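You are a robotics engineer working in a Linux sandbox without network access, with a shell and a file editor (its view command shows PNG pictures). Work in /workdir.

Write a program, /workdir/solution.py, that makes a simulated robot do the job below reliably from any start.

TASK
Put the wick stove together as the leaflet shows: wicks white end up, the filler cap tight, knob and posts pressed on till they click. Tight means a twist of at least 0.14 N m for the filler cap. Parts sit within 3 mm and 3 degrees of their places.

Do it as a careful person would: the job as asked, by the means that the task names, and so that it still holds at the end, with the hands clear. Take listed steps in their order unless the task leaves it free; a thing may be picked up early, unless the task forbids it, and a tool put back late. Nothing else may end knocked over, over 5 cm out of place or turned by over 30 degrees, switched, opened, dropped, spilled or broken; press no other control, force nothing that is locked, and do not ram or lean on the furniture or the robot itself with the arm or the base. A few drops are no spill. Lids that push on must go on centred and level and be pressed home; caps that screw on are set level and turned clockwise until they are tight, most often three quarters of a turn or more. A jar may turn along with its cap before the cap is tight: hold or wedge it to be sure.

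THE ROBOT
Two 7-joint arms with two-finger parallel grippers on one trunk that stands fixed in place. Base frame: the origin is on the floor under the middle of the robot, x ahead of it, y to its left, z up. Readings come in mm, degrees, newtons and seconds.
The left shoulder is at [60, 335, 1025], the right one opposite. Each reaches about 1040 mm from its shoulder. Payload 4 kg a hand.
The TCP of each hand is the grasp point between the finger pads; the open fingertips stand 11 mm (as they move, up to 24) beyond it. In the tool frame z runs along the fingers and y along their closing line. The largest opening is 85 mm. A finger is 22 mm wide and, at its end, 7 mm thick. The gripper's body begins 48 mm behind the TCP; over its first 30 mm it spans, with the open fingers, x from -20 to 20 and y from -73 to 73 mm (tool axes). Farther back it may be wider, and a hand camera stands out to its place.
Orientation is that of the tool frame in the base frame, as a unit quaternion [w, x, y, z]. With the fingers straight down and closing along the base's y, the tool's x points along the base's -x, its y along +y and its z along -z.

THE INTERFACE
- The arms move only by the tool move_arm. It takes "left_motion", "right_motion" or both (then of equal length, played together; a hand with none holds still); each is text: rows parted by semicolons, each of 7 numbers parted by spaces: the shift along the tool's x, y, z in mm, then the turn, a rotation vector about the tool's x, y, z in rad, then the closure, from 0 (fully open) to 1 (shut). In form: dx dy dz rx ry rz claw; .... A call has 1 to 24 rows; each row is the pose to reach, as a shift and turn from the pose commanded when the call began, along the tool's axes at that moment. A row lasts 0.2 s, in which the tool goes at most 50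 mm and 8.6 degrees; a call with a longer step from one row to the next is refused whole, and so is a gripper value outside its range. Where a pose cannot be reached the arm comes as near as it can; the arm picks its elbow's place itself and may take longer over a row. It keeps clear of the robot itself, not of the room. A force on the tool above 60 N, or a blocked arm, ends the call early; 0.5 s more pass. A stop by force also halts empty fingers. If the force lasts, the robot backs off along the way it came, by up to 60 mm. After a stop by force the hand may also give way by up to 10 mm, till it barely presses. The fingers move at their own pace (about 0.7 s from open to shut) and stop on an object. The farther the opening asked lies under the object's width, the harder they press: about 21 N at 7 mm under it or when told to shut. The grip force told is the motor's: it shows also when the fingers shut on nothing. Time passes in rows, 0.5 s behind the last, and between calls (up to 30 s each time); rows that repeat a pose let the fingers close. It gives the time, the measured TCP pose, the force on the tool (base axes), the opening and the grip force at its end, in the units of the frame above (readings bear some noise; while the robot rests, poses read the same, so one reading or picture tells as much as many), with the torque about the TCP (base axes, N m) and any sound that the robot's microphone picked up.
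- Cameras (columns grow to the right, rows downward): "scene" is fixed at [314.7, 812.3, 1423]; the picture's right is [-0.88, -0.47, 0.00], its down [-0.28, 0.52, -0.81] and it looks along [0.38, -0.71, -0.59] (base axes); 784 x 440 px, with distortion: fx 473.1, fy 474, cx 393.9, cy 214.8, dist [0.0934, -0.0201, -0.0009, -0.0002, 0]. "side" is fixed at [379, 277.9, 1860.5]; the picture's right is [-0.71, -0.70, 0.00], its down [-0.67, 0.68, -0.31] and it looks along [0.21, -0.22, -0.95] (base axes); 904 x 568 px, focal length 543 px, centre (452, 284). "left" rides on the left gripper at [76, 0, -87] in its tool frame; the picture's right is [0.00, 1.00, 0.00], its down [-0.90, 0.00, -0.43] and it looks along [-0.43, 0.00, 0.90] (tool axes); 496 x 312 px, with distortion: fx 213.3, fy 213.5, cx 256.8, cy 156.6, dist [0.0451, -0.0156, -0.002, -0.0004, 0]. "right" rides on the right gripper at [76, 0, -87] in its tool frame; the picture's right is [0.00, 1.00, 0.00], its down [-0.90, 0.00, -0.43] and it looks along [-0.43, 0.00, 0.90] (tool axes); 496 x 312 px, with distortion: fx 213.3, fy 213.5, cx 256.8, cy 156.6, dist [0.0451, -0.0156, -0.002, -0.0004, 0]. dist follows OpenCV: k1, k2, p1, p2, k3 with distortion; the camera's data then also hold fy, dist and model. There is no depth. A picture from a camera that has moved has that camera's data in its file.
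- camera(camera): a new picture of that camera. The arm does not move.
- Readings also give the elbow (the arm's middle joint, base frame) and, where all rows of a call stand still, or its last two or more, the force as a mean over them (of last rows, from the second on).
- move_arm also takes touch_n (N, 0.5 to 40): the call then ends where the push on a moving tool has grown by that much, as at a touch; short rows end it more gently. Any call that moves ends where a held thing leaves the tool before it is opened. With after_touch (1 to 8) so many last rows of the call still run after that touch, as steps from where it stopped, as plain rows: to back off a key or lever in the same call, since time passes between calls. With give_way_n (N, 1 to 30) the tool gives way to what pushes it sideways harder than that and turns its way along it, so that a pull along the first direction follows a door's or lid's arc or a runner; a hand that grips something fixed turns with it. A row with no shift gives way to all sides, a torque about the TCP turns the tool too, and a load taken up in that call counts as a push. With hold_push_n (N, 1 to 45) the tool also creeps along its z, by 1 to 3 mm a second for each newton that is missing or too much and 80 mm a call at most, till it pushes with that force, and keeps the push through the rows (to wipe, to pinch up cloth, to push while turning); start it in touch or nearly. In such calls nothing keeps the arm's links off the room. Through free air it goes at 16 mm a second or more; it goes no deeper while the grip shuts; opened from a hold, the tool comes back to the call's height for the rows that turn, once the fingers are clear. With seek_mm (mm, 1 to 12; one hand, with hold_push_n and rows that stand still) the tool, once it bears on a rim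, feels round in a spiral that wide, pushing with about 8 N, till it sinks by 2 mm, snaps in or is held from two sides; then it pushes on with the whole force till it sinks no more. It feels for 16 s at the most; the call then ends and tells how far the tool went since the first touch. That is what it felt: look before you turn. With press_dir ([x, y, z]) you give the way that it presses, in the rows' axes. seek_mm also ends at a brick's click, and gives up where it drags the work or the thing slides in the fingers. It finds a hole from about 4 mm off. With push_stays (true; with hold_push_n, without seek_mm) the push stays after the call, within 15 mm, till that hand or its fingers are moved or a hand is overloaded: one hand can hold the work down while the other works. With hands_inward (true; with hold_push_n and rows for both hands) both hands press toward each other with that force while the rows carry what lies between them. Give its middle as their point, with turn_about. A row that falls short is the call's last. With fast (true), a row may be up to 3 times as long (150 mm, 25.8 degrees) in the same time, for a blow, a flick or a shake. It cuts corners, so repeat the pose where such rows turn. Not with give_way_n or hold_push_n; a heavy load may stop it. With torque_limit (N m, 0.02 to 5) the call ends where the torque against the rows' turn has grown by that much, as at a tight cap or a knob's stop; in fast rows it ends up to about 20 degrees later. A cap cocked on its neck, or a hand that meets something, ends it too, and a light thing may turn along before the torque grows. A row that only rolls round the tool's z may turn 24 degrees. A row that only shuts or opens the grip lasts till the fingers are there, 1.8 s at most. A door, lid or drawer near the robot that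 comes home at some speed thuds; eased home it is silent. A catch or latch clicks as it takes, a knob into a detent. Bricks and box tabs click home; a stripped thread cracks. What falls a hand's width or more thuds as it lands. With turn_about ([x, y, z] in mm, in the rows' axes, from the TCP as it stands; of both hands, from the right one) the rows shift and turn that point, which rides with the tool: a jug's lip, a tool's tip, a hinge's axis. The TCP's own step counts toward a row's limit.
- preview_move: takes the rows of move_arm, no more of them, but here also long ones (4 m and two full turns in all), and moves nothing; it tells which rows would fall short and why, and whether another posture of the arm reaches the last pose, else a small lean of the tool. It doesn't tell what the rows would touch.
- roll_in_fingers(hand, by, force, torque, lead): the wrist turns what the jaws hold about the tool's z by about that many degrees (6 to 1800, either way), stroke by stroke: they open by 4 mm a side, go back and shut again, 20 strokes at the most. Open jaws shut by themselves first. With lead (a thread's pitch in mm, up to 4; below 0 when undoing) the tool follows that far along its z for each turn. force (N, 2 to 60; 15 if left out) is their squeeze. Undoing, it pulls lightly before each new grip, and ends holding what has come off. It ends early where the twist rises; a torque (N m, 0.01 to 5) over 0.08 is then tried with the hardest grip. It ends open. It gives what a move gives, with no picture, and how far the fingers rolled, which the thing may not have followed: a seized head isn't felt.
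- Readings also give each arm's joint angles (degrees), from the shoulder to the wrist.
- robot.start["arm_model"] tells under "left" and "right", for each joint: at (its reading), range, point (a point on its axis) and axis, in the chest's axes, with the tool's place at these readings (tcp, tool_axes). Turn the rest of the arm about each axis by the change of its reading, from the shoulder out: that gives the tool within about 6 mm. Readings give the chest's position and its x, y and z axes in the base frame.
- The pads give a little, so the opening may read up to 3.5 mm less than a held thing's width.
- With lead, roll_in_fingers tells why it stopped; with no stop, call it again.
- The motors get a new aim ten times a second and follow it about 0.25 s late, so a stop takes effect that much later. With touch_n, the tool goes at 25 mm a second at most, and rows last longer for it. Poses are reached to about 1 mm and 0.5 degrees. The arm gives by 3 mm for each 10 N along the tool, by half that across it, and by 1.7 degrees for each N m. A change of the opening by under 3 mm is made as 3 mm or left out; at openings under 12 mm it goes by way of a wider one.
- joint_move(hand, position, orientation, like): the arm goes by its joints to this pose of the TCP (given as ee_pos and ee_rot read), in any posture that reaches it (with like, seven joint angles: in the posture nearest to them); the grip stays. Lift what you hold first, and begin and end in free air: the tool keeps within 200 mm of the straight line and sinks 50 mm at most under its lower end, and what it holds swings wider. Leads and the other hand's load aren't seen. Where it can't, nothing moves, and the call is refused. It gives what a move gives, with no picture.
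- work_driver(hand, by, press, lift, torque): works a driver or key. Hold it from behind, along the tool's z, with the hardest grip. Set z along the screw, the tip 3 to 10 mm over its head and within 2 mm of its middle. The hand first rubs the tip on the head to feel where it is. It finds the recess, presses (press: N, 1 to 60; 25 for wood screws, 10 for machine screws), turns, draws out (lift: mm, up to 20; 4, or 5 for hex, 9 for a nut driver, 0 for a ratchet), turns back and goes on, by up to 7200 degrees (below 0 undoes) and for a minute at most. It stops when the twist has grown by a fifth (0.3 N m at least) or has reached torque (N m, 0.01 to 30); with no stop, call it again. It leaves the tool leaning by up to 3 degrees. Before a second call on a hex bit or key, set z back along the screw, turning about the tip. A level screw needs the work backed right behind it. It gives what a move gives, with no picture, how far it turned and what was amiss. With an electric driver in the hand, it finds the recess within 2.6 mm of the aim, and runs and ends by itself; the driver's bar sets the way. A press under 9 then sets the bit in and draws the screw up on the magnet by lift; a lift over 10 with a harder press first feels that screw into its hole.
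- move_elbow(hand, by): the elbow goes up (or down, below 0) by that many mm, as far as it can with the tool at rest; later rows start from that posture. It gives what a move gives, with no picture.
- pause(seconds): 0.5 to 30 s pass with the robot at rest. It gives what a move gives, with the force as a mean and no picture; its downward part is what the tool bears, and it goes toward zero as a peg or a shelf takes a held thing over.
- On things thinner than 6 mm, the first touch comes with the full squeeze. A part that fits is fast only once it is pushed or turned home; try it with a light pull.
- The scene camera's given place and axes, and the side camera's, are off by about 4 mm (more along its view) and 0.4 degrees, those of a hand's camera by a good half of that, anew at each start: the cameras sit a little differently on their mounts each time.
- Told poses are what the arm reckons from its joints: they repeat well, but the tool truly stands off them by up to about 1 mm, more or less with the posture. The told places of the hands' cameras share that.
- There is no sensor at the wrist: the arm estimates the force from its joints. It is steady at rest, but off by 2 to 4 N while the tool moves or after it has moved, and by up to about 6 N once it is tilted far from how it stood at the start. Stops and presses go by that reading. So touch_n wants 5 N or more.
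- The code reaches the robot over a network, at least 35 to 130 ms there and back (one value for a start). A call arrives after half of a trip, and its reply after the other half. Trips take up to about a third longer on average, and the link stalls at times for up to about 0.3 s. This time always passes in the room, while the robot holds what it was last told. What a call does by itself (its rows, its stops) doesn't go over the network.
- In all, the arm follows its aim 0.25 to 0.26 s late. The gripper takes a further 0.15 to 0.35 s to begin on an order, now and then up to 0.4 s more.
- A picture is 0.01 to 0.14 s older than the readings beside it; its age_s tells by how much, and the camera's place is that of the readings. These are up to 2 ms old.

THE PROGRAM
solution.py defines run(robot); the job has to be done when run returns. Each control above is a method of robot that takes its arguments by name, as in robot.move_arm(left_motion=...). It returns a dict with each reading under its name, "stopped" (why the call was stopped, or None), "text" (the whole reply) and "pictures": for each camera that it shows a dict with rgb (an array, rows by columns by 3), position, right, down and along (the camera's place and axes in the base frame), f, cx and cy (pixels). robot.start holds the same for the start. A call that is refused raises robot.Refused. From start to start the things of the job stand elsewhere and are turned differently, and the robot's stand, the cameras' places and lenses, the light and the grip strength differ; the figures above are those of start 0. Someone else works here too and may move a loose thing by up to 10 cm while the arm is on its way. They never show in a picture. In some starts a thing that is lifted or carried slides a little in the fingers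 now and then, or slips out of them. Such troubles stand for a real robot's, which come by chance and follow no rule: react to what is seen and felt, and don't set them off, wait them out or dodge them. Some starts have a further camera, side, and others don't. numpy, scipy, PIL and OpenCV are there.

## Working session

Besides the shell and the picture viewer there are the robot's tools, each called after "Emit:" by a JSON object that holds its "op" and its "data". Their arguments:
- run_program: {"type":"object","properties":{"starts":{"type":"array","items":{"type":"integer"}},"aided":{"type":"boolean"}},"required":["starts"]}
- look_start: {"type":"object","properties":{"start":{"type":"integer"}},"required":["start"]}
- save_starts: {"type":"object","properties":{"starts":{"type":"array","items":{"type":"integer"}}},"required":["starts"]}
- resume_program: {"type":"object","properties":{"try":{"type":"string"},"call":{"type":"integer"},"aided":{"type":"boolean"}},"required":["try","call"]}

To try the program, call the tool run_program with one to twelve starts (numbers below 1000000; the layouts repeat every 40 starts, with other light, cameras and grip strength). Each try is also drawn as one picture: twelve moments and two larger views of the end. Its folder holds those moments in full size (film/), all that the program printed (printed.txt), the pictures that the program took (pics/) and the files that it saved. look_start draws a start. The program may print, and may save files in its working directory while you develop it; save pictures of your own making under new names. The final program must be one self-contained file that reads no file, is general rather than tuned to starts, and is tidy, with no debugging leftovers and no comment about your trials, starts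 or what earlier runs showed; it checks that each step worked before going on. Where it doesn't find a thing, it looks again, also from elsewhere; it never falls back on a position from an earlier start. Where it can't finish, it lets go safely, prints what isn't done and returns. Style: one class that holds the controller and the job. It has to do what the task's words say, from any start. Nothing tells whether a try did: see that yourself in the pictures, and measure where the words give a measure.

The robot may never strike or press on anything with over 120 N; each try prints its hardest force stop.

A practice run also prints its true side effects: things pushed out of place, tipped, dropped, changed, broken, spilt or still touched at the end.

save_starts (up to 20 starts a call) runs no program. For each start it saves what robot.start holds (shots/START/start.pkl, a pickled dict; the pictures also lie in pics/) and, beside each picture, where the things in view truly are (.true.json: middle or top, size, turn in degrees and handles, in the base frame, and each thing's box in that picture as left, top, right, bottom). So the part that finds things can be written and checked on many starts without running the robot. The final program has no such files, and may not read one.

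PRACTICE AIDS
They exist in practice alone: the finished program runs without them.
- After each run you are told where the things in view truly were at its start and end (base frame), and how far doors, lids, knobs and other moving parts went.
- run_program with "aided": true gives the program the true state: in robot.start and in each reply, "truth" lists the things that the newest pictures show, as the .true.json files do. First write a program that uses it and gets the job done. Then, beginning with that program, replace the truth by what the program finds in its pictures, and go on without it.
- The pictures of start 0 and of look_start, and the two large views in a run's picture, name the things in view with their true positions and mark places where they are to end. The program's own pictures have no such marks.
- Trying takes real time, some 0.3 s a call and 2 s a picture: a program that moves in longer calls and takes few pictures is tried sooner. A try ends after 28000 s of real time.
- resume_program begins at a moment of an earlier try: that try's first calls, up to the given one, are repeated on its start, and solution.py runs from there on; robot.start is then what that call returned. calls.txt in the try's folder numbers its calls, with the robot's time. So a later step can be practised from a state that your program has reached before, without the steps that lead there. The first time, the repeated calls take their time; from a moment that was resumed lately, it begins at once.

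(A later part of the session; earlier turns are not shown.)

View /workdir/v/a.png

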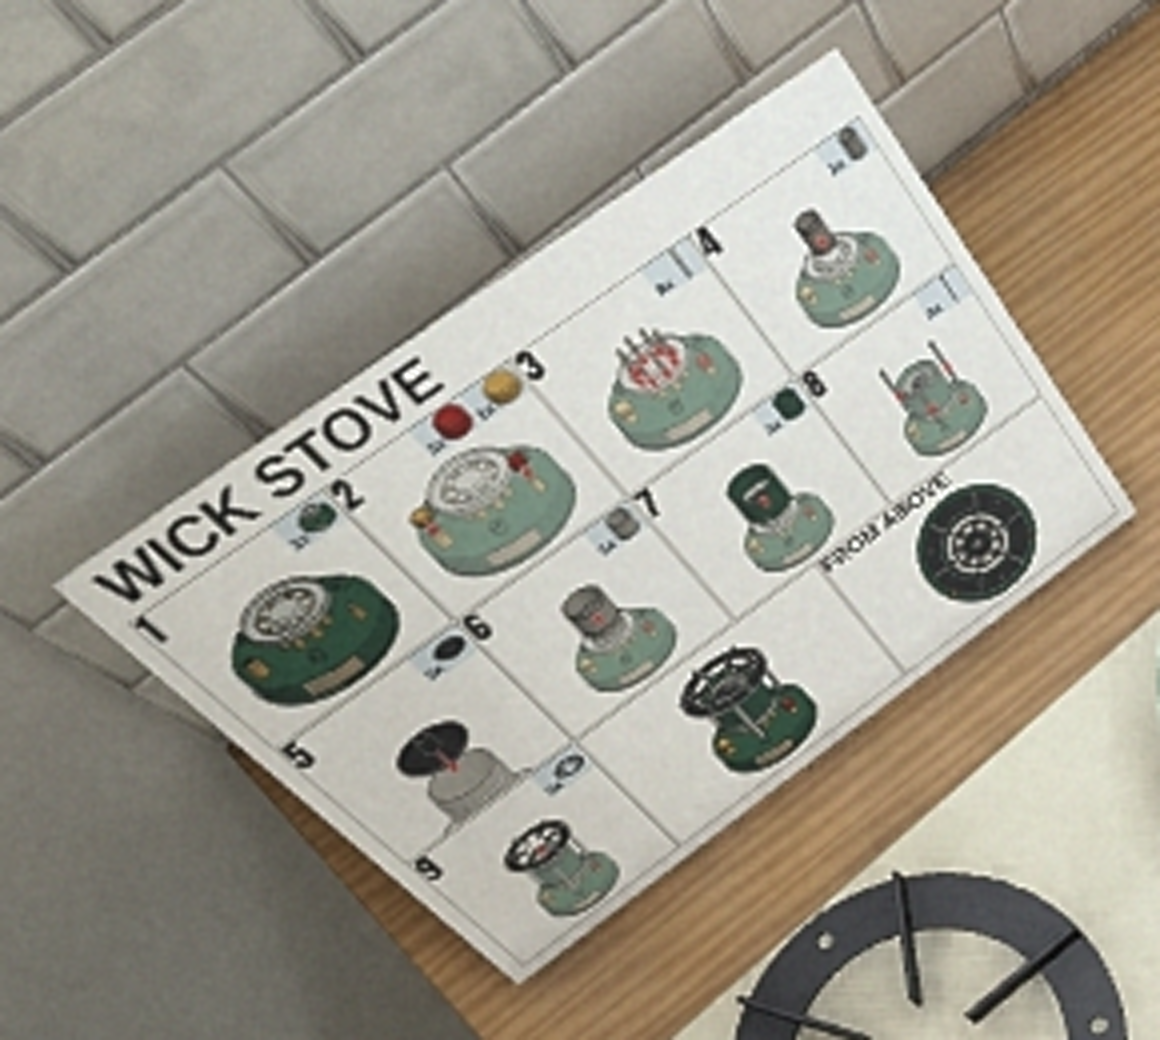

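View /workdir/v/b.png

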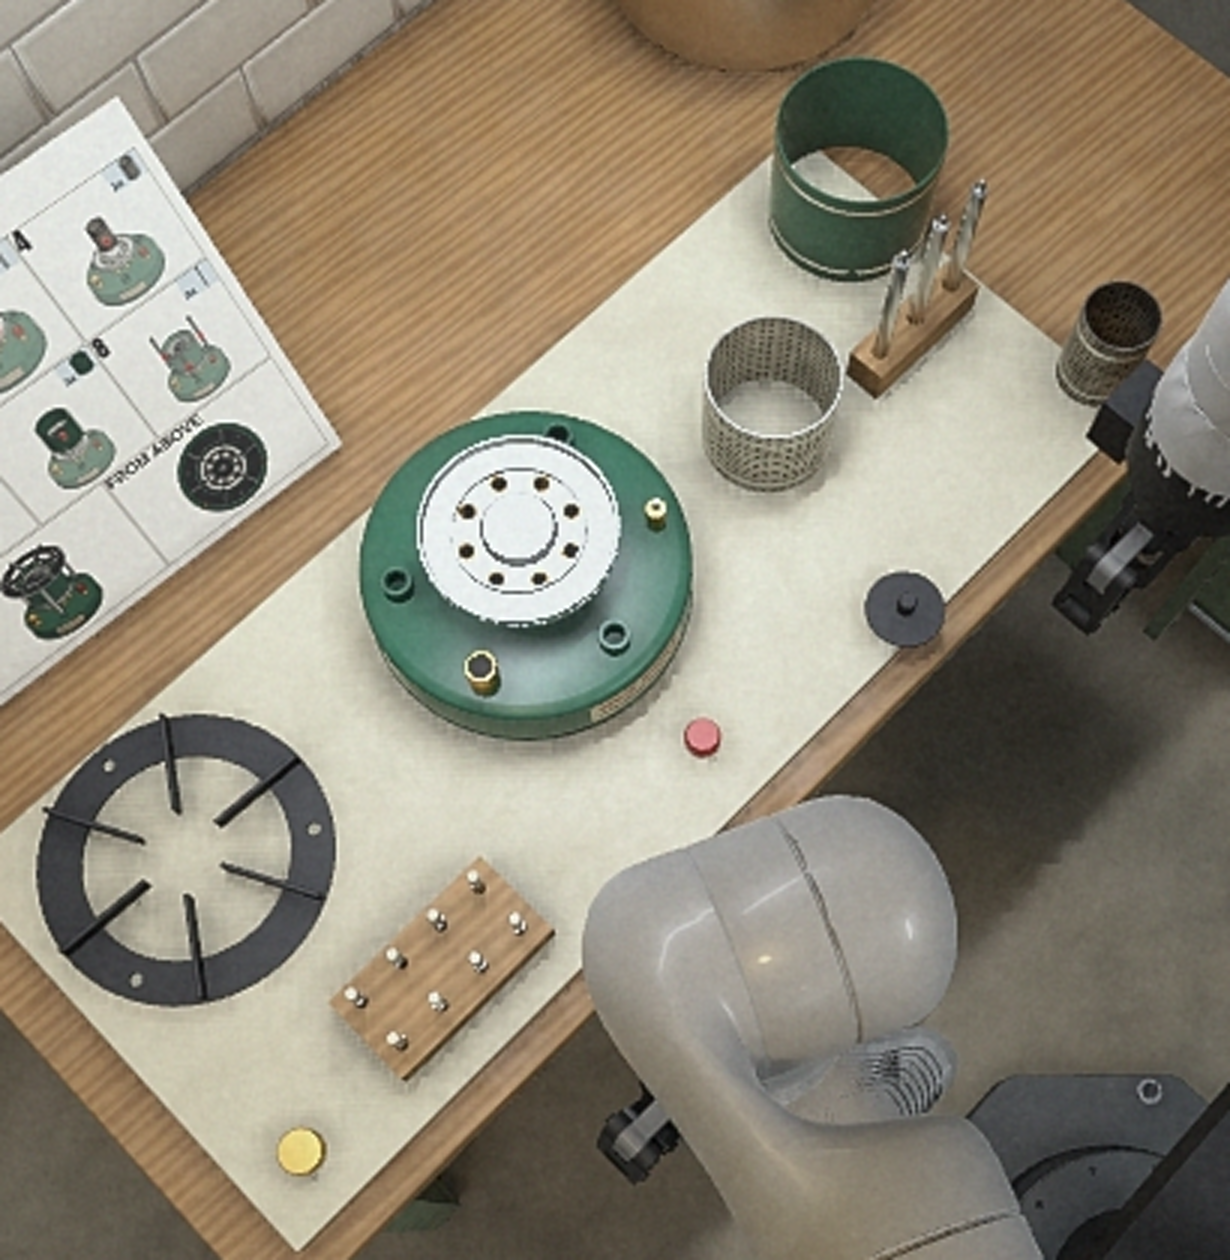

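```bash
cd /workdir; cat > t2.py <<'E'
import pickle,json,numpy as np,cv2
def truth(s):
    d=pickle.load(open(f'shots/{s}/start.pkl','rb'))
    things={}
    for c in d['pictures']:
        for t in json.load(open(f'shots/{s}/pics/000_{c}.true.json'))['things']:
            things[(t['name'],tuple(t['centre']))]=t
    return d,list(things.values())
if __name__=='__main__':
  for s in range(40):
    d,T=truth(s)
    w=[t for t in T if t['name']=='stove wick']
    o=np.mean([t['centre'] for t in w],0)[:2]-[-120,216]
    print(s,'side' in d['pictures'],o,' | '.join(f"{t['name'].split()[0][:3]}{t['name'].split()[1][:2]} {int(t['centre'][0]-o[0])},{int(t['centre'][1]-o[1])}"+(f" z{int(t['foot_top_z'][0])} T{t['tilt']}" if t['tilt'] or t['foot_top_z'][0]!=742 else '') for t in T if t['name'] not in('stove wick',)))
E
python3 t2.py
```

```text
0 True [724.  50.] innch -140,-449 | outch 4,-234 | heash 93,-422 | flasp -168,-199 | pansu 67,289 | filca -141,364 | wickn -131,-25 | suppo -20,-330
1 True [574.   0.] innch -128,-44 | outch 47,-219 | heash 75,-398 | flasp -82,-446 | pansu 94,243 | filca -170,408 | wickn -118,52 | suppo -20,-330
2 True [524. 150.] innch -90,-481 z729 T14 | outch 135,-215 | heash 95,-365 | flasp -20,-219 | pansu 119,284 | filca -64,424 z729 T27 | wickn -107,44 | suppo -20,-330
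3 True [624.   0.] innch -56,-479 z727 T14 | outch 154,-278 | heash 78,-435 | flasp -137,-68 | pansu 83,331 | filca -100,363 | wickn -123,23 | suppo -20,-330
4 True [574.  50.] innch -7,-245 | outch 208,-226 z730 T9 | heash 95,-365 | flasp -171,-88 | pansu 69,282 | filca -157,346 | wickn -142,-26 | suppo -20,-330
5 True [574. 150.] innch -58,-198 | outch 134,-226 | heash 95,-365 | flasp -150,-328 | pansu 72,338 | filca -129,317 | wickn -147,-460 z725 T86 | suppo -20,-330
6 True [624. 100.] innch -80,-213 | outch 195,-210 z728 T12 | heash 77,-425 | flasp -156,-383 | pansu 69,331 | filca -185,418 z727 T28 | wickn 4,-169 | suppo -20,-330
7 True [674. 150.] innch -51,-241 | outch 110,-220 | heash 78,-372 | flasp -178,-88 | pansu 91,250 | filca -91,424 z730 T27 | wickn -60,-460 z729 T39 | suppo -20,-330
8 True [574. -50.] innch -82,-323 | outch 73,-218 | heash 95,-365 | flasp -107,-418 | pansu 90,294 | filca -172,420 z726 T35 | wickn -132,99 | suppo -20,-330
9 True [624. 150.] innch -52,-241 | outch 205,-209 z729 T10 | heash 95,-365 | flasp -147,-347 | pansu 42,319 | filca -197,444 z730 T180 | wickn -198,-233 z727 T40 | suppo -20,-330
10 True [524.   0.] innch -74,-434 | outch 133,-214 | heash 71,-422 | flasp -93,-292 | pansu 91,261 | filca -81,391 | wickn 34,-224 | suppo -20,-330
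11 True [674.   0.] innch -162,-189 | outch 110,-220 | heash 95,-365 | flasp -128,-470 z725 T17 | pansu 116,291 | filca -146,432 z730 T0 | wickn -177,-376 | suppo -20,-330
12 True [674. 150.] innch -176,-70 | outch 171,-240 | heash 78,-479 z729 T8 | flasp -92,-397 | pansu 84,327 | filca -160,405 | wickn -157,51 | suppo -20,-330
13 True [624.  50.] innch -169,-299 | outch -4,-225 | heash 187,-254 z727 T10 | flasp -119,-459 z723 T27 | pansu 78,282 | filca -178,396 | wickn -111,49 | suppo -20,-330
14 True [574.   0.] innch -112,-223 | outch 75,-204 | heash 82,-383 | flasp -169,-387 | pansu 73,283 | filca -171,372 | wickn -197,-299 z727 T39 | suppo -20,-330
15 True [624. 100.] innch -140,-140 | outch 110,-220 | heash -142,-448 z727 T8 | flasp 11,-249 | pansu 117,314 | filca -86,334 | wickn -57,-295 | suppo -20,-330
16 True [624.  50.] innch -180,-99 | outch -18,-225 | heash 95,-365 | flasp -173,-324 | pansu 84,287 | filca -113,392 | wickn -183,-236 | suppo -20,-330
17 True [524.   0.] innch -160,-162 | outch 28,-233 | heash 95,-365 | flasp -150,-359 | pansu 94,232 | filca -73,423 z728 T29 | wickn -196,-70 z729 T39 | suppo -20,-330
18 True [524.   0.] innch -145,-53 | outch 208,-217 z728 T9 | heash 95,-365 | flasp -127,-418 | pansu 55,255 | filca -112,408 | wickn -181,-239 | suppo -20,-330
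19 True [674. -50.] innch 169,-220 | outch 44,-232 | heash 95,-365 | flasp -164,-196 | pansu 79,250 | filca -147,345 | wickn -65,-186 | suppo -20,-330
20 True [624. 100.] innch -158,-198 | outch 142,-224 | heash 95,-365 | flasp -179,-374 | pansu 45,263 | filca -148,393 | wickn -96,-417 | suppo -20,-330
21 True [574.  50.] innch -144,-8 | outch 126,-223 | heash 83,-471 z729 T9 | flasp -52,-214 | pansu 72,315 | filca -143,390 | wickn -132,-216 | suppo -20,-330
22 True [574.   0.] innch -131,-16 | outch 110,-220 | heash 87,-355 | flasp -80,-411 | pansu 85,231 | filca -152,425 z730 T0 | wickn -1,-468 z725 T86 | suppo -20,-330
23 True [674. 150.] innch -151,-141 | outch 128,-224 | heash 95,-365 | flasp -67,-216 | pansu 86,223 | filca -93,326 | wickn -198,-396 z728 T32 | suppo -20,-330
24 True [574. 100.] innch -44,-233 | outch 89,-237 | heash 89,-465 z728 T10 | flasp -131,-437 | pansu 63,339 | filca -159,340 | wickn -142,-315 | suppo -20,-330
25 True [574.   0.] innch -178,-71 | outch 128,-280 | heash 78,-461 z728 T11 | flasp -95,-202 | pansu 107,305 | filca -158,379 | wickn 28,-263 | suppo -20,-330
26 True [574.  50.] innch -151,-336 | outch 110,-220 | heash 95,-365 | flasp -171,-123 | pansu 55,255 | filca -140,397 | wickn -42,-256 | suppo -20,-330
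27 True [674.   0.] innch -104,-518 z718 T90 | outch 110,-220 | heash 78,-402 | flasp -148,-233 | pansu 70,290 | filca -172,378 | wickn -131,120 | suppo -20,-330
28 True [524. 100.] innch -64,-203 | outch 79,-208 | heash 73,-420 | flasp -97,-326 | pansu 55,316 | filca -145,353 | wickn -63,-461 z727 T37 | suppo -20,-330
29 True [574.   0.] innch -93,-424 | outch 110,-220 | heash 95,-365 | flasp -7,-229 | pansu 76,298 | filca -106,433 z730 T0 | wickn -112,-72 | suppo -20,-330
30 True [624.   0.] innch -93,-438 | outch 55,-227 | heash 95,-365 | flasp -138,-170 | pansu 53,232 | filca -108,426 z730 T0 | wickn -196,-320 z729 T38 | suppo -20,-330
31 True [574. 100.] innch -75,-186 | outch 110,-220 | heash 95,-365 | flasp -95,-395 | pansu 60,239 | filca -131,425 z727 T26 | wickn -70,-273 | suppo -20,-330
32 True [674. 100.] innch -135,30 | outch 110,-259 | heash 77,-433 | flasp -24,-215 | pansu 30,226 | filca -84,407 | wickn -107,-355 | suppo -20,-330
33 True [624. -50.] innch -139,-80 | outch 154,-225 | heash 87,-385 | flasp -96,-463 z726 T22 | pansu 64,305 | filca -125,420 z728 T33 | wickn -128,-22 | suppo -20,-330
34 True [574. 150.] innch -74,-243 | outch 34,-232 | heash 69,-374 | flasp -124,-400 | pansu 75,281 | filca -115,422 z729 T31 | wickn -134,98 | suppo -20,-330
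35 True [624. 150.] innch -154,-281 | outch 110,-220 | heash 95,-365 | flasp -100,-385 | pansu 67,302 | filca -107,370 | wickn -51,-213 | suppo -20,-330
36 True [674. 150.] innch -34,-210 | outch 110,-220 | heash 95,-365 | flasp -124,-297 | pansu 109,316 | filca -167,404 | wickn -130,-123 | suppo -20,-330
37 True [524. -50.] innch -170,44 | outch 163,-211 | heash 95,-365 | flasp -140,-85 | pansu 55,255 | filca -80,422 z727 T29 | wickn 25,-269 | suppo -20,-330
38 True [574. 150.] innch -41,-276 | outch 112,-204 | heash 95,-365 | flasp -150,-407 | pansu 108,241 | filca -204,440 z730 T180 | wickn -53,-195 | suppo -20,-330
39 True [624.   0.] innch -179,-8 | outch 166,-279 | heash 86,-466 z728 T10 | flasp -179,-416 | pansu 57,303 | filca -151,424 z728 T27 | wickn -131,-264 | suppo -20,-330
```

Emit:
{"op": "look_start", "data": {"start": 9}}

```text
t: 0.0
left_ee_pos: [413.7, 352.7, 1139.7]
left_ee_rot: [0.001, 0.0, 1.0, 0.0]
left_contact_force: [0.0, 0.0, 0.0]
left_moment: [0.0, 0.0, 0.0]
left_grip_width: 85.3
left_finger_force: 0.1
left_joint angles: [-56.6, 39.3, -107.0, 82.2, 39.3, 106.8, 138.3]
left_elbow: [193.1, 555.9, 1354.0]
right_ee_pos: [373.3, -48.3, 1148.0]
right_ee_rot: [-0.001, 0.001, 1.0, 0.0]
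right_contact_force: [0.0, 0.0, 0.0]
right_moment: [0.0, 0.0, 0.0]
right_grip_width: 85.3
right_finger_force: 0.1
right_joint angles: [41.6, 14.9, -0.2, 70.3, 0.0, 94.8, 138.1]
right_elbow: [144.8, -262.0, 1431.0]
chest position: [0.1, -0.1, 1024.9]
chest axes: [[1.0, -0.0002, 0.0], [0.0002, 1.0, 0.0], [0.0, 0.0, 1.0]]
pictures: runs/003_start9/pics/000_scene.png, runs/003_start9/pics/000_right.png, runs/003_start9/pics/000_left.png, runs/003_start9/pics/000_side.png
```

```bash
cd /workdir; cat > t3.py <<'E'
import pickle,json,numpy as np,cv2,sys
from t2 import truth
def proj(p,X):
    X=np.asarray(X,float)-p['position']
    x=X@p['right'];y=X@p['down'];z=X@p['along']
    x=x/z;y=y/z
    if 'dist' in p:
        k1,k2,p1,p2,k3=p['dist'];r2=x*x+y*y;k=1+k1*r2+k2*r2*r2+k3*r2**3
        x,y=x*k+2*p1*x*y+p2*(r2+2*x*x),y*k+p1*(r2+2*y*y)+2*p2*x*y
    return np.stack([p['f']*x+p['cx'],p.get('fy',p['f'])*y+p['cy']],-1)
if __name__=='__main__':
  tiles=[]
  for s in range(40):
    d,T=truth(s)
    for t in T:
        if t['tilt'] or t['foot_top_z'][0]!=742:
            row=[]
            for c in ['scene','side']:
                p=d['pictures'][c]; u=proj(p,t['centre']); dist=np.linalg.norm(p['position']-t['centre'])
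                w=max(max(t['size'])*1.6,90)*p['f']/dist
                M=np.array([[160/w,0,80-u[0]*160/w],[0,160/w,80-u[1]*160/w]])
                row.append(cv2.warpAffine(p['rgb'][:,:,::-1],M,(160,160),flags=cv2.INTER_CUBIC))
            im=np.hstack(row).copy(); cv2.putText(im,f"{s} {t['name']} T{t['tilt']}",(2,12),0,0.45,(0,255,255),1)
            tiles.append(im)
  while len(tiles)%5: tiles.append(tiles[0]*0)
  print(len(tiles))
  cv2.imwrite('v/a.png',np.vstack([np.hstack(tiles[i:i+5]) for i in range(0,len(tiles),5)]))
E
python3 t3.py
```

```text
45
```

View /workdir/v/a.png

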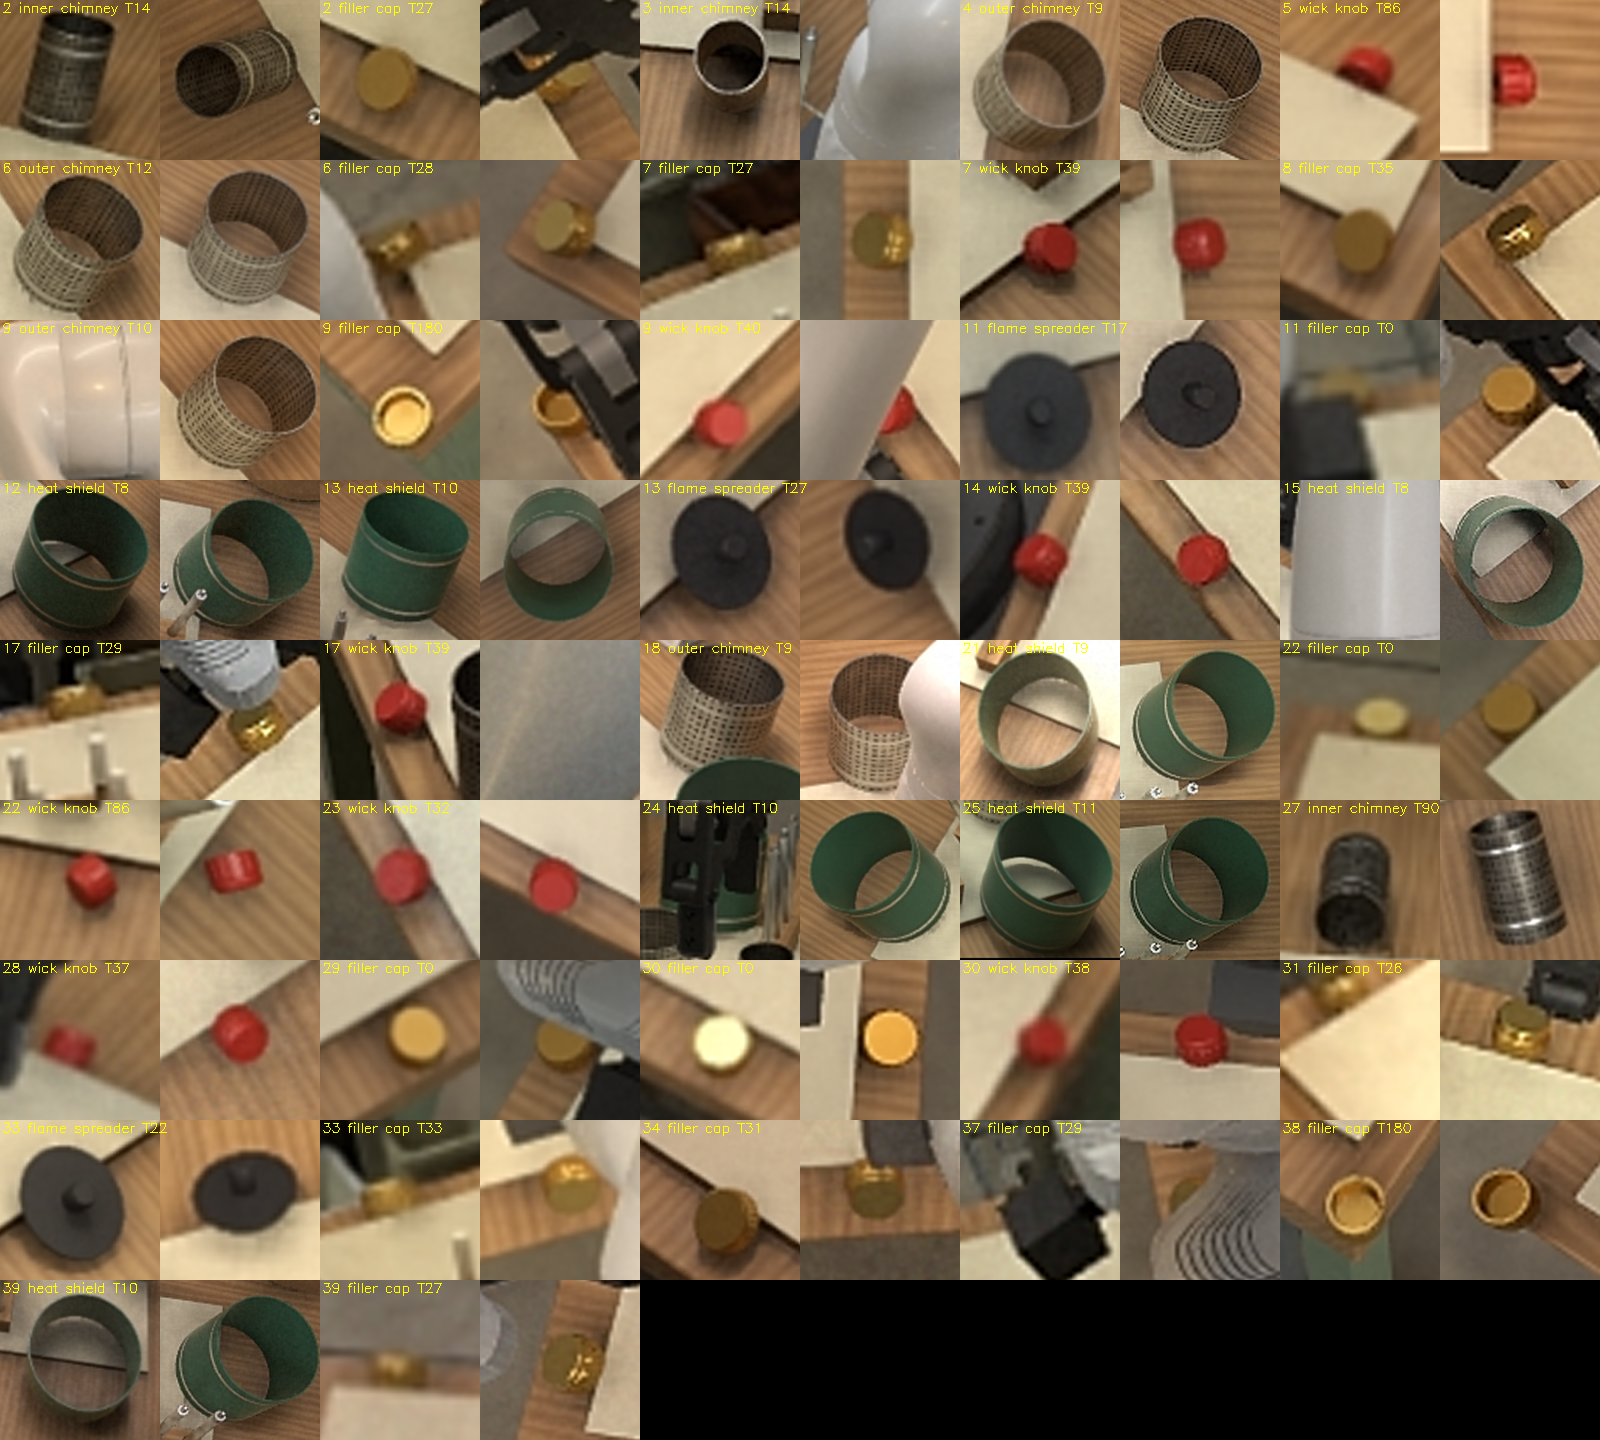

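```bash
cd /workdir; cat > base.py <<'E'
import numpy as np, cv2, pickle, time
from scipy.spatial.transform import Rotation as Rot
def q2R(q): return Rot.from_quat([q[1],q[2],q[3],q[0]]).as_matrix()
def R2q(R):
    q=Rot.from_matrix(R).as_quat(); return [q[3],q[0],q[1],q[2]]
def rv(v): return Rot.from_rotvec(v).as_matrix()
DOWN=np.diag([-1.,1,-1])
def down(yaw=0,pitch=0):
    # pitch>0: fingers lean toward +x of the yawed frame
    return rv([0,0,np.radians(yaw)])@rv([0,-np.radians(pitch),0])@DOWN
class B:
    def __init__(s,robot):
        s.r=robot; s.last=robot.start; s.cmd={}; s.claw={'left':0,'right':0}; s.shots=[]
        for h in ('left','right'): s.cmd[h]=s.pose(h)
    def pose(s,h): return np.array(s.last[h+'_ee_pos'],float),q2R(s.last[h+'_ee_rot'])
    def go(s,h,p=None,R=None,claw=None,step=45,hold=0,**kw):
        p0,R0=s.cmd[h]; p=p0 if p is None else np.array(p,float); R=R0 if R is None else R
        if claw is not None: s.claw[h]=claw
        w=Rot.from_matrix(R0.T@R).as_rotvec(); d=R0.T@(p-p0)
        n=int(max(1,np.ceil(np.linalg.norm(d)/step),np.ceil(np.linalg.norm(w)/np.radians(8))))
        if n+hold>24:
            s.go(h,(p+p0)/2,R0@rv(w/2),step=step,**kw); return s.go(h,p,R,step=step,hold=hold,**kw)
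        rows=';'.join(' '.join(f'{v:.5f}' for v in [*(d*min(i,n)/n),*(w*min(i,n)/n),s.claw[h]]) for i in range(1,n+1+hold))
        s.last=s.r.move_arm(**{h+'_motion':rows},**kw)
        s.cmd[h]=(p,R)
        q,Q=s.pose(h)
        print(h,'t',s.last['t'],'go',p.round(1),'err',(q-p).round(1),np.degrees(Rot.from_matrix(R.T@Q).as_rotvec()).round(1),'F',s.last[h+'_contact_force'],'M',s.last[h+'_moment'],'w',s.last[h+'_grip_width'],s.last[h+'_finger_force'],'J',s.last[h+'_joint angles'],s.last['stopped'],list(s.last.get('pictures',{})))
        if s.last['stopped']: s.cmd[h]=(q,Q)
        return s.last
    def shot(s,c,tag=''):
        r=s.r.camera(camera=c); p=dict(r['pictures'][c]); p['tag']=tag; p['cam']=c
        if c in s.cmd: p['pose']=s.pose(c); p['width']=s.last[c+'_grip_width']
        p['truth']=r.get('truth')
        s.shots.append(p); return p
    def save(s,name='shots.pkl'): pickle.dump(s.shots,open(name,'wb'))
    def view(s,h,target,dist,yaw=0,tilt=0,tag=''):
        # camera axis leans by tilt from straight down, toward yaw
        R=down(yaw,tilt-25.5); along=R@np.array([-0.4304,0,0.9027])
        cam=np.array(target)-along*dist
        s.go(h,cam-R@np.array([76,0,-87.]),R)
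        return s.shot(h,tag)
E
cat base.py > solution.py; cat >> solution.py <<'E'
def run(robot):
    b=B(robot)
    print([x for x in dir(robot) if not x.startswith('_')])
    print(robot.start.get('truth'))
    t=time.time()
    r=b.go('right',[400,-300,1100]); print(time.time()-t, r['text'], r.keys())
    t=time.time()
    r=robot.camera(camera='left'); print(time.time()-t, r['text'], r.keys())
    b.go('left',[600,150,1080])
    b.view('left',[724,50,840],300,0,25,'st')
    b.view('left',[724,50,840],220,0,25,'st')
    b.view('left',[724,50,840],180,0,10,'st')
    b.view('left',[724,50,840],200,-45,45,'st')
    b.view('left',[724,50,840],200,0,60,'st')
    b.go('left',[600,150,1080],down())
    b.view('left',[980,250,860],300,0,50,'leaf')
    b.view('left',[980,250,860],220,0,50,'leaf')
    b.go('left',[600,150,1080],down())
    b.save()
E
```

```text
(no output)
```

Emit:
{"op": "run_program", "data": {"starts": [0], "aided": true}}

```text
start 0: the program ran to its end; ended at 21 s after 19 calls; force stops 0; side effects: none; picture: runs/004_start0/film.png
truly, at the start (base frame, mm): stove wick middle [584.0, 320.0, 774.0], turned -90.0 degrees; stove wick middle [584.0, 284.0, 774.0], turned -90.0 degrees; stove wick middle [584.0, 248.0, 774.0], turned -90.0 degrees; stove wick middle [584.0, 212.0, 774.0], turned -90.0 degrees; stove wick middle [624.0, 320.0, 774.0], turned -90.0 degrees; stove wick middle [624.0, 284.0, 774.0], turned -90.0 degrees; stove wick middle [624.0, 248.0, 774.0], turned -90.0 degrees; stove wick middle [624.0, 212.0, 774.0], turned -90.0 degrees; inner chimney middle [584.0, -399.0, 784.0], turned -105.0 degrees; outer chimney middle [728.0, -184.0, 787.0], turned 177.0 degrees; heat shield middle [817.0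, -372.0, 794.0], turned 87.0 degrees; flame spreader middle [556.0, -149.0, 755.0], turned -112.0 degrees; pan support middle [791.0, 339.0, 752.0], turned -153.0 degrees; filler cap middle [583.0, 414.0, 750.0], turned 127.0 degrees; wick knob middle [593.0, 25.0, 750.0], turned 54.0 degrees; support post middle [704.0, -280.0, 824.0], turned -90.0 degrees
truly, at the end (base frame, mm): stove wick middle [584.0, 320.0, 774.0], turned -90.0 degrees; stove wick middle [584.0, 284.0, 774.0], turned -90.0 degrees; stove wick middle [584.0, 248.0, 774.0], turned -90.0 degrees; stove wick middle [584.0, 212.0, 774.0], turned -90.0 degrees; stove wick middle [624.0, 320.0, 774.0], turned -90.0 degrees; stove wick middle [624.0, 284.0, 774.0], turned -90.0 degrees; stove wick middle [624.0, 248.0, 774.0], turned -90.0 degrees; stove wick middle [624.0, 212.0, 774.0], turned -90.0 degrees; inner chimney middle [584.0, -399.0, 784.0], turned -105.0 degrees; outer chimney middle [728.0, -184.0, 787.0], turned 177.0 degrees; heat shield middle [817.0, -372.0, 794.0], turned 87.0 degrees; flame spreader middle [556.0, -149.0, 755.0], turned -112.0 degrees; pan support middle [791.0, 339.0, 752.0], turned -153.0 degrees; filler cap middle [583.0, 414.0, 750.0], turned 127.0 degrees; wick knob middle [593.0, 25.0, 750.0], turned 54.0 degrees; support post middle [704.0, -280.0, 824.0], turned -90.0 degrees
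oints allow a turn about the tool's z of: [350.0, 0.0]
chest position: [0.1, 0.0, 1024.9]
chest axes: [[1.0, -0.0001, 0.0], [0.0001, 1.0, 0.0], [0.0, 0.0, 1.0]] dict_keys(['stopped', 'text', 't', 'left_ee_pos', 'left_ee_rot', 'left_contact_force', 'left_moment', 'left_grip_width', 'left_finger_force', 'left_joint angles', 'left_elbow', 'right_ee_pos', 'right_ee_rot', 'right_contact_force', 'right_moment', 'right_grip_width', 'right_finger_force', 'right_joint angles', 'right_elbow', "right joints allow a turn about the tool's z of", 'chest position', 'chest axes', 'truth', 'pictures'])
0.3698115348815918 taken dict_keys(['stopped', 'text', 'taken', 'truth', 'pictures'])
left t 3.2 go [ 600.  150. 1080.] err [ 0.2 -0.1  0.2] [0.  0.2 0. ] F [-0.5, -0.6, 0.3] M [0.13, -0.04, -0.06] w 85.1 0.0 J [8.7, 39.8, -25.3, 45.8, 16.0, 97.0, 153.3] None []
left t 5.1 go [ 672.5   50.  1024.3] err [-7.3  9.3  5. ] [ 0.1 -0.2  0. ] F [0.4, 0.3, 1.2] M [-0.02, 0.09, 0.1] w 85.1 0.2 J [23.5, 64.0, -20.6, 2.7, 19.9, 113.8, 155.4] None []
left t 6.3 go [706.3  50.  951.8] err [-7.7  9.6  5. ] [ 0.1 -0.3  0. ] F [0.3, 0.1, 1.1] M [0.13, 0.19, 0.18] w 85.1 0.0 J [22.5, 70.3, -19.2, 2.2, 18.7, 107.8, 156.7] None []
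left t 7.2 go [742.8  50.  913.1] err [-44.4   9.6  43.7] [  0.1 -15.2   0. ] F [0.1, -0.2, 1.0] M [0.17, 0.09, 0.12] w 85.1 0.1 J [22.5, 70.4, -19.2, 1.8, 18.8, 108.0, 156.8] None []
left t 10.1 go [695.2  78.8 924.8] err [-45.2   9.6  31.1] [-10.2 -10.9   3.4] F [0.0, -1.1, 1.4] M [0.23, 0.17, 0.18] w 85.1 0.0 J [-3.1, 35.5, -37.9, 92.2, 40.1, 30.4, 173.5] None []
left t 12.6 go [662.7  50.  911.4] err [-41.3   9.7  22.9] [  0.4 -15.3   0. ] F [0.2, -0.8, 1.5] M [0.1, 0.19, 0.07] w 85.1 0.0 J [73.2, 40.7, 51.2, 110.3, 32.5, -0.4, 105.8] None []
left t 14.7 go [ 600.  150. 1080.] err [-83.3   9.7   0.1] [  0.3 -15.7   0.1] F [0.4, -0.6, 1.0] M [0.19, 0.06, 0.2] w 85.1 0.1 J [29.5, 13.6, 7.0, 86.6, 4.6, 65.3, 155.8] None []
left t 17.0 go [ 855.4  250.  1005.2] err [-72.8  10.6  69.3] [  0.2 -15.1  -0.2] F [1.0, 0.2, 0.6] M [-0.11, 0.17, 0.01] w 85.1 0.0 J [4.6, 32.2, -4.7, 70.6, 11.7, 38.4, 165.6] None []
left t 18.1 go [916.7 250.  953.8] err [-60.6   9.8  87.7] [  0.2 -15.1  -0.2] F [-0.4, -1.0, 1.5] M [0.21, 0.12, 0.08] w 85.1 0.0 J [4.1, 44.2, -5.6, 54.7, 11.9, 42.2, 167.2] None []
left t 20.6 go [ 600.  150. 1080.] err [-84.1  10.2  -0.7] [  0.  -15.5   0.1] F [0.1, -0.5, 0.0] M [0.04, 0.12, 0.11] w 85.1 0.0 J [16.8, 14.3, -9.8, 86.1, 9.9, 66.1, 151.2] None []
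```

```bash
cd /workdir; ls -R runs/004_start0 | head -60; head -c 6000 runs/004_start0/printed.txt; cat runs/004_start0/calls.txt | cut -c1-200; cat > mont.py <<'E'
import sys,cv2,numpy as np,pickle
def mont(ims,cols,sc=1,out='v/a.png'):
    ims=[cv2.resize(i,None,fx=sc,fy=sc,interpolation=cv2.INTER_CUBIC) for i in ims]
    h=max(i.shape[0] for i in ims);w=max(i.shape[1] for i in ims)
    ims=[cv2.copyMakeBorder(i,0,h-i.shape[0],0,w-i.shape[1],0) for i in ims]
    while len(ims)%cols: ims.append(ims[0]*0)
    cv2.imwrite(out,np.vstack([np.hstack(ims[i:i+cols]) for i in range(0,len(ims),cols)]))
if __name__=='__main__':
    S=pickle.load(open(sys.argv[1],'rb')); cols=int(sys.argv[2]); sc=float(sys.argv[3])
    idx=[int(a) for a in sys.argv[4:]] or range(len(S))
    ims=[]
    for i in idx:
        im=S[i]['rgb'][:,:,::-1].copy(); cv2.putText(im,f"{i} {S[i].get('tag','')}",(2,12),0,0.4,(0,255,255),1); ims.append(im)
    mont(ims,cols,sc)
E
python3 mont.py runs/004_start0/shots.pkl 2 1.6
```

```text
runs/004_start0:
calls.txt
film
film.png
pics
printed.txt
shots.pkl
solution.py

runs/004_start0/film:
00_0s.png
01_0s.png
02_5s.png
03_5s.png
04_5s.png
05_10s.png
06_10s.png
07_17s.png
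08_17s.png
09_17s.png
10_21s.png
11_21s.png

runs/004_start0/pics:
000_left.json
000_left.png
000_right.json
000_right.png
000_scene.json
000_scene.png
000_side.json
000_side.png
002_left.json
002_left.png
006_left.json
006_left.png
008_left.json
008_left.png
010_left.json
010_left.png
013_left.json
013_left.png
015_left.json
015_left.png
019_left.json
019_left.png
021_left.json
021_left.png
['Refused', 'start']
[{'name': 'stove wick', 'centre': [584.0, 320.0, 774.0], 'size': [8.0, 8.0, 64.0], 'yaw': -90.0, 'tilt': 0, 'foot_top_z': [742.0, 806.0]}, {'name': 'stove wick', 'centre': [584.0, 284.0, 774.0], 'size': [8.0, 8.0, 64.0], 'yaw': -90.0, 'tilt': 0, 'foot_top_z': [742.0, 806.0]}, {'name': 'stove wick', 'centre': [584.0, 248.0, 774.0], 'size': [8.0, 8.0, 64.0], 'yaw': -90.0, 'tilt': 0, 'foot_top_z': [742.0, 806.0]}, {'name': 'stove wick', 'centre': [584.0, 212.0, 774.0], 'size': [8.0, 8.0, 64.0], 'yaw': -90.0, 'tilt': 0, 'foot_top_z': [742.0, 806.0]}, {'name': 'stove wick', 'centre': [624.0, 320.0, 774.0], 'size': [8.0, 8.0, 64.0], 'yaw': -90.0, 'tilt': 0, 'foot_top_z': [742.0, 806.0]}, {'name': 'stove wick', 'centre': [624.0, 284.0, 774.0], 'size': [8.0, 8.0, 64.0], 'yaw': -90.0, 'tilt': 0, 'foot_top_z': [742.0, 806.0]}, {'name': 'stove wick', 'centre': [624.0, 248.0, 774.0], 'size': [8.0, 8.0, 64.0], 'yaw': -90.0, 'tilt': 0, 'foot_top_z': [742.0, 806.0]}, {'name': 'stove wick', 'centre': [624.0, 212.0, 774.0], 'size': [8.0, 8.0, 64.0], 'yaw': -90.0, 'tilt': 0, 'foot_top_z': [742.0, 806.0]}, {'name': 'inner chimney', 'centre': [584.0, -399.0, 784.0], 'size': [58.0, 57.0, 85.0], 'yaw': -105.0, 'tilt': 0, 'foot_top_z': [742.0, 827.0]}, {'name': 'outer chimney', 'centre': [728.0, -184.0, 787.0], 'size': [98.0, 98.0, 90.0], 'yaw': 177.0, 'tilt': 0, 'foot_top_z': [742.0,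 832.0]}, {'name': 'heat shield', 'centre': [817.0, -372.0, 794.0], 'size': [128.0, 128.0, 105.0], 'yaw': 87.0, 'tilt': 0, 'foot_top_z': [742.0, 847.0]}, {'name': 'flame spreader', 'centre': [556.0, -149.0, 755.0], 'size': [59.0, 59.0, 26.0], 'yaw': -112.0, 'tilt': 0, 'foot_top_z': [742.0, 768.0]}, {'name': 'pan support', 'centre': [791.0, 339.0, 752.0], 'size': [206.0, 208.0, 20.0], 'yaw': -153.0, 'tilt': 0, 'foot_top_z': [742.0, 762.0]}, {'name': 'filler cap', 'centre': [583.0, 414.0, 750.0], 'size': [30.0, 30.0, 16.0], 'yaw': 127.0, 'tilt': 0, 'foot_top_z': [742.0, 758.0]}, {'name': 'wick knob', 'centre': [593.0, 25.0, 750.0], 'size': [26.0, 26.0, 17.0], 'yaw': 54.0, 'tilt': 0, 'foot_top_z': [742.0, 759.0]}, {'name': 'support post', 'centre': [704.0, -280.0, 824.0], 'size': [12.0, 12.0, 165.0], 'yaw': -90.0, 'tilt': 0, 'foot_top_z': [742.0, 907.0]}]
right t 1.6 go [ 400. -300. 1100.] err [-0.3 -0.2  0.2] [0. 0. 0.] F [-0.1, -0.3, -0.3] M [-0.06, -0.17, -0.13] w 85.1 0.0 J [-26.7, 5.6, -34.8, 91.7, 3.1, 83.5, 171.6] None []
0.46034884452819824 t: 1.6
left_ee_pos: [412.7, 202.6, 1084.4]
left_ee_rot: [0.001, 0.0, 1.0, 0.0]
left_contact_force: [-0.4, -0.8, 0.0]
left_moment: [0.18, -0.09, 0.04]
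left_grip_width: 85.1
left_finger_force: 0.0
left_joint angles: [-3.6, 10.5, -28.4, 89.0, 5.1, 81.6, 154.9]
left_elbow: [133.1, 340.9, 1439.3]
right_ee_pos: [399.7, -300.2, 1100.2]
right_ee_rot: [0.001, 0.001, 1.0, 0.001]
right_contact_force: [-0.1, -0.3, -0.3]
right_moment: [-0.06, -0.17, -0.13]
right_grip_width: 85.1
right_finger_force: 0.0
right_joint angles: [-26.7, 5.6, -34.8, 91.7, 3.1, 83.5, 171.6]
right_elbow: [91.0, -353.0, 1443.9]
right joints allow a turn about the tool's z of: [350.0, 0.0]
chest position: [0.1, 0.0, 1024.9]
chest axes: [[1.0, -0.0001, 0.0], [0.0001, 1.0, 0.0], [0.0, 0.0, 1.0]] dict_keys(['stopped', 'text', 't', 'left_ee_pos', 'left_ee_rot', 'left_contact_force', 'left_moment', 'left_grip_width', 'left_finger_force', 'left_joint angles', 'left_elbow', 'right_ee_pos', 'right_ee_rot', 'right_contact_force', 'right_moment', 'right_grip_width', 'right_finger_force', 'right_joint angles', 'right_elbow', "right joints allow a turn about the tool's z of", 'chest position', 'chest axes', 'truth', 'pictures'])
0.3698115348815918 taken dict_keys(['stopped', 'text', 'taken', 'truth', 'pictures'])
left t 3.2 go [ 600.  150. 1080.] err [ 0.2 -0.1  0.2] [0.  0.2 0. ] F [-0.5, -0.6, 0.3] M [0.13, -0.04, -0.06] w 85.1 0.0 J [8.7, 39.8, -25.3, 45.8, 16.0, 97.0, 153.3] None []
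left t 5.1 go [ 672.5   50.  1024.3] err [-7.3  9.3  5. ] [ 0.1 -0.2  0. ] F [0.4, 0.3, 1.2] M [-0.02, 0.09, 0.1] w 85.1 0.2 J [23.5, 64.0, -20.6, 2.7, 19.9, 113.8, 155.4] None []
left t 6.3 go [706.3  50.  951.8] err [-7.7  9.6  5. ] [ 0.1 -0.3  0. ] F [0.3, 0.1, 1.1] M [0.13, 0.19, 0.18] w 85.1 0.0 J [22.5, 70.3, -19.2, 2.2, 18.7, 107.8, 156.7] None []
left t 7.2 go [742.8  50.  913.1] err [-44.4   9.6  43.7] [  0.1 -15.2   0. ] F [0.1, -0.2, 1.0] M [0.17, 0.09, 0.12] w 85.1 0.1 J [22.5, 70.4, -19.2, 1.8, 18.8, 108.0, 156.8] None []
left t 10.1 go [695.2  78.8 924.8] err [-45.2   9.6  31.1] [-10.2 -10.9   3.4] F [0.0, -1.1, 1.4] M [0.23, 0.17, 0.18] w 85.1 0.0 J [-3.1, 35.5, -37.9, 92.2, 40.1, 30.4, 173.5] None []
left t 12.6 go [662.7  50.  911.4] err [-41.3   9.7  22.9] [  0.4 -15.3   0. ] F [0.2, -0.8, 1.5] M [0.1, 0.19, 0.07] w 85.1 0.0 J [73.2, 40.7, 51.2, 110.3, 32.5, -0.4, 105.8] None []
left t 14.7 go [ 600.  150. 1080.] err [-83.3   9.7   0.1] [  0.3 -15.7   0.1] F [0.4, -0.6, 1.0] M [0.19, 0.06, 0.2] w 85.1 0.1 J [29.5, 13.6, 7.0, 86.6, 4.6, 65.3, 155.8] None []
left t 17.0 go [ 855.4  250.  1005.2] err [-72.8  10.6  69.3] [  0.2 -15.1  -0.2] F [1.0, 0.2, 0.6] M [-0.11, 0.17, 0.01] w 85.1 0.0 J [4.6, 32.2, -4.7, 70.6, 11.7, 38.4, 165.6] None []
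left t 18.1 go [916.7 250.  953.8] err [-60.6   9.8  87.7] [  0.2 -15.1  -0.2] F [-0.4, -1.0, 1.5] M [0.21, 0.12, 0.08] w 85.1 0.0 J [4.1, 44.2, -5.6, 54.7, 11.9, 42.2, 167.2] None []
left t 20.6 go [ 600.  150. 1080.] err [-84.1  10.2  -0.7] [  0.  -15.5   0.1] F [0.1, -0.5, 0.0] M [0.04, 0.12, 0.11] w 85.1 0.0 J [16.8, 14.3, -9.8, 86.1, 9.9, 66.1, 151.2] None []
1 1.6 s move_arm
2 1.6 s camera
3 3.2 s move_arm
4 5.1 s move_arm
5 5.2 s camera
6 6.3 s move_arm
7 6.4 s camera
8 7.2 s move_arm
9 7.3 s camera
10 10.1 s move_arm
11 10.2 s camera
12 12.6 s move_arm
13 12.7 s camera
14 14.7 s move_arm
15 17.0 s move_arm
16 17.1 s camera
17 18.1 s move_arm
18 18.2 s camera
19 20.6 s move_arm
```

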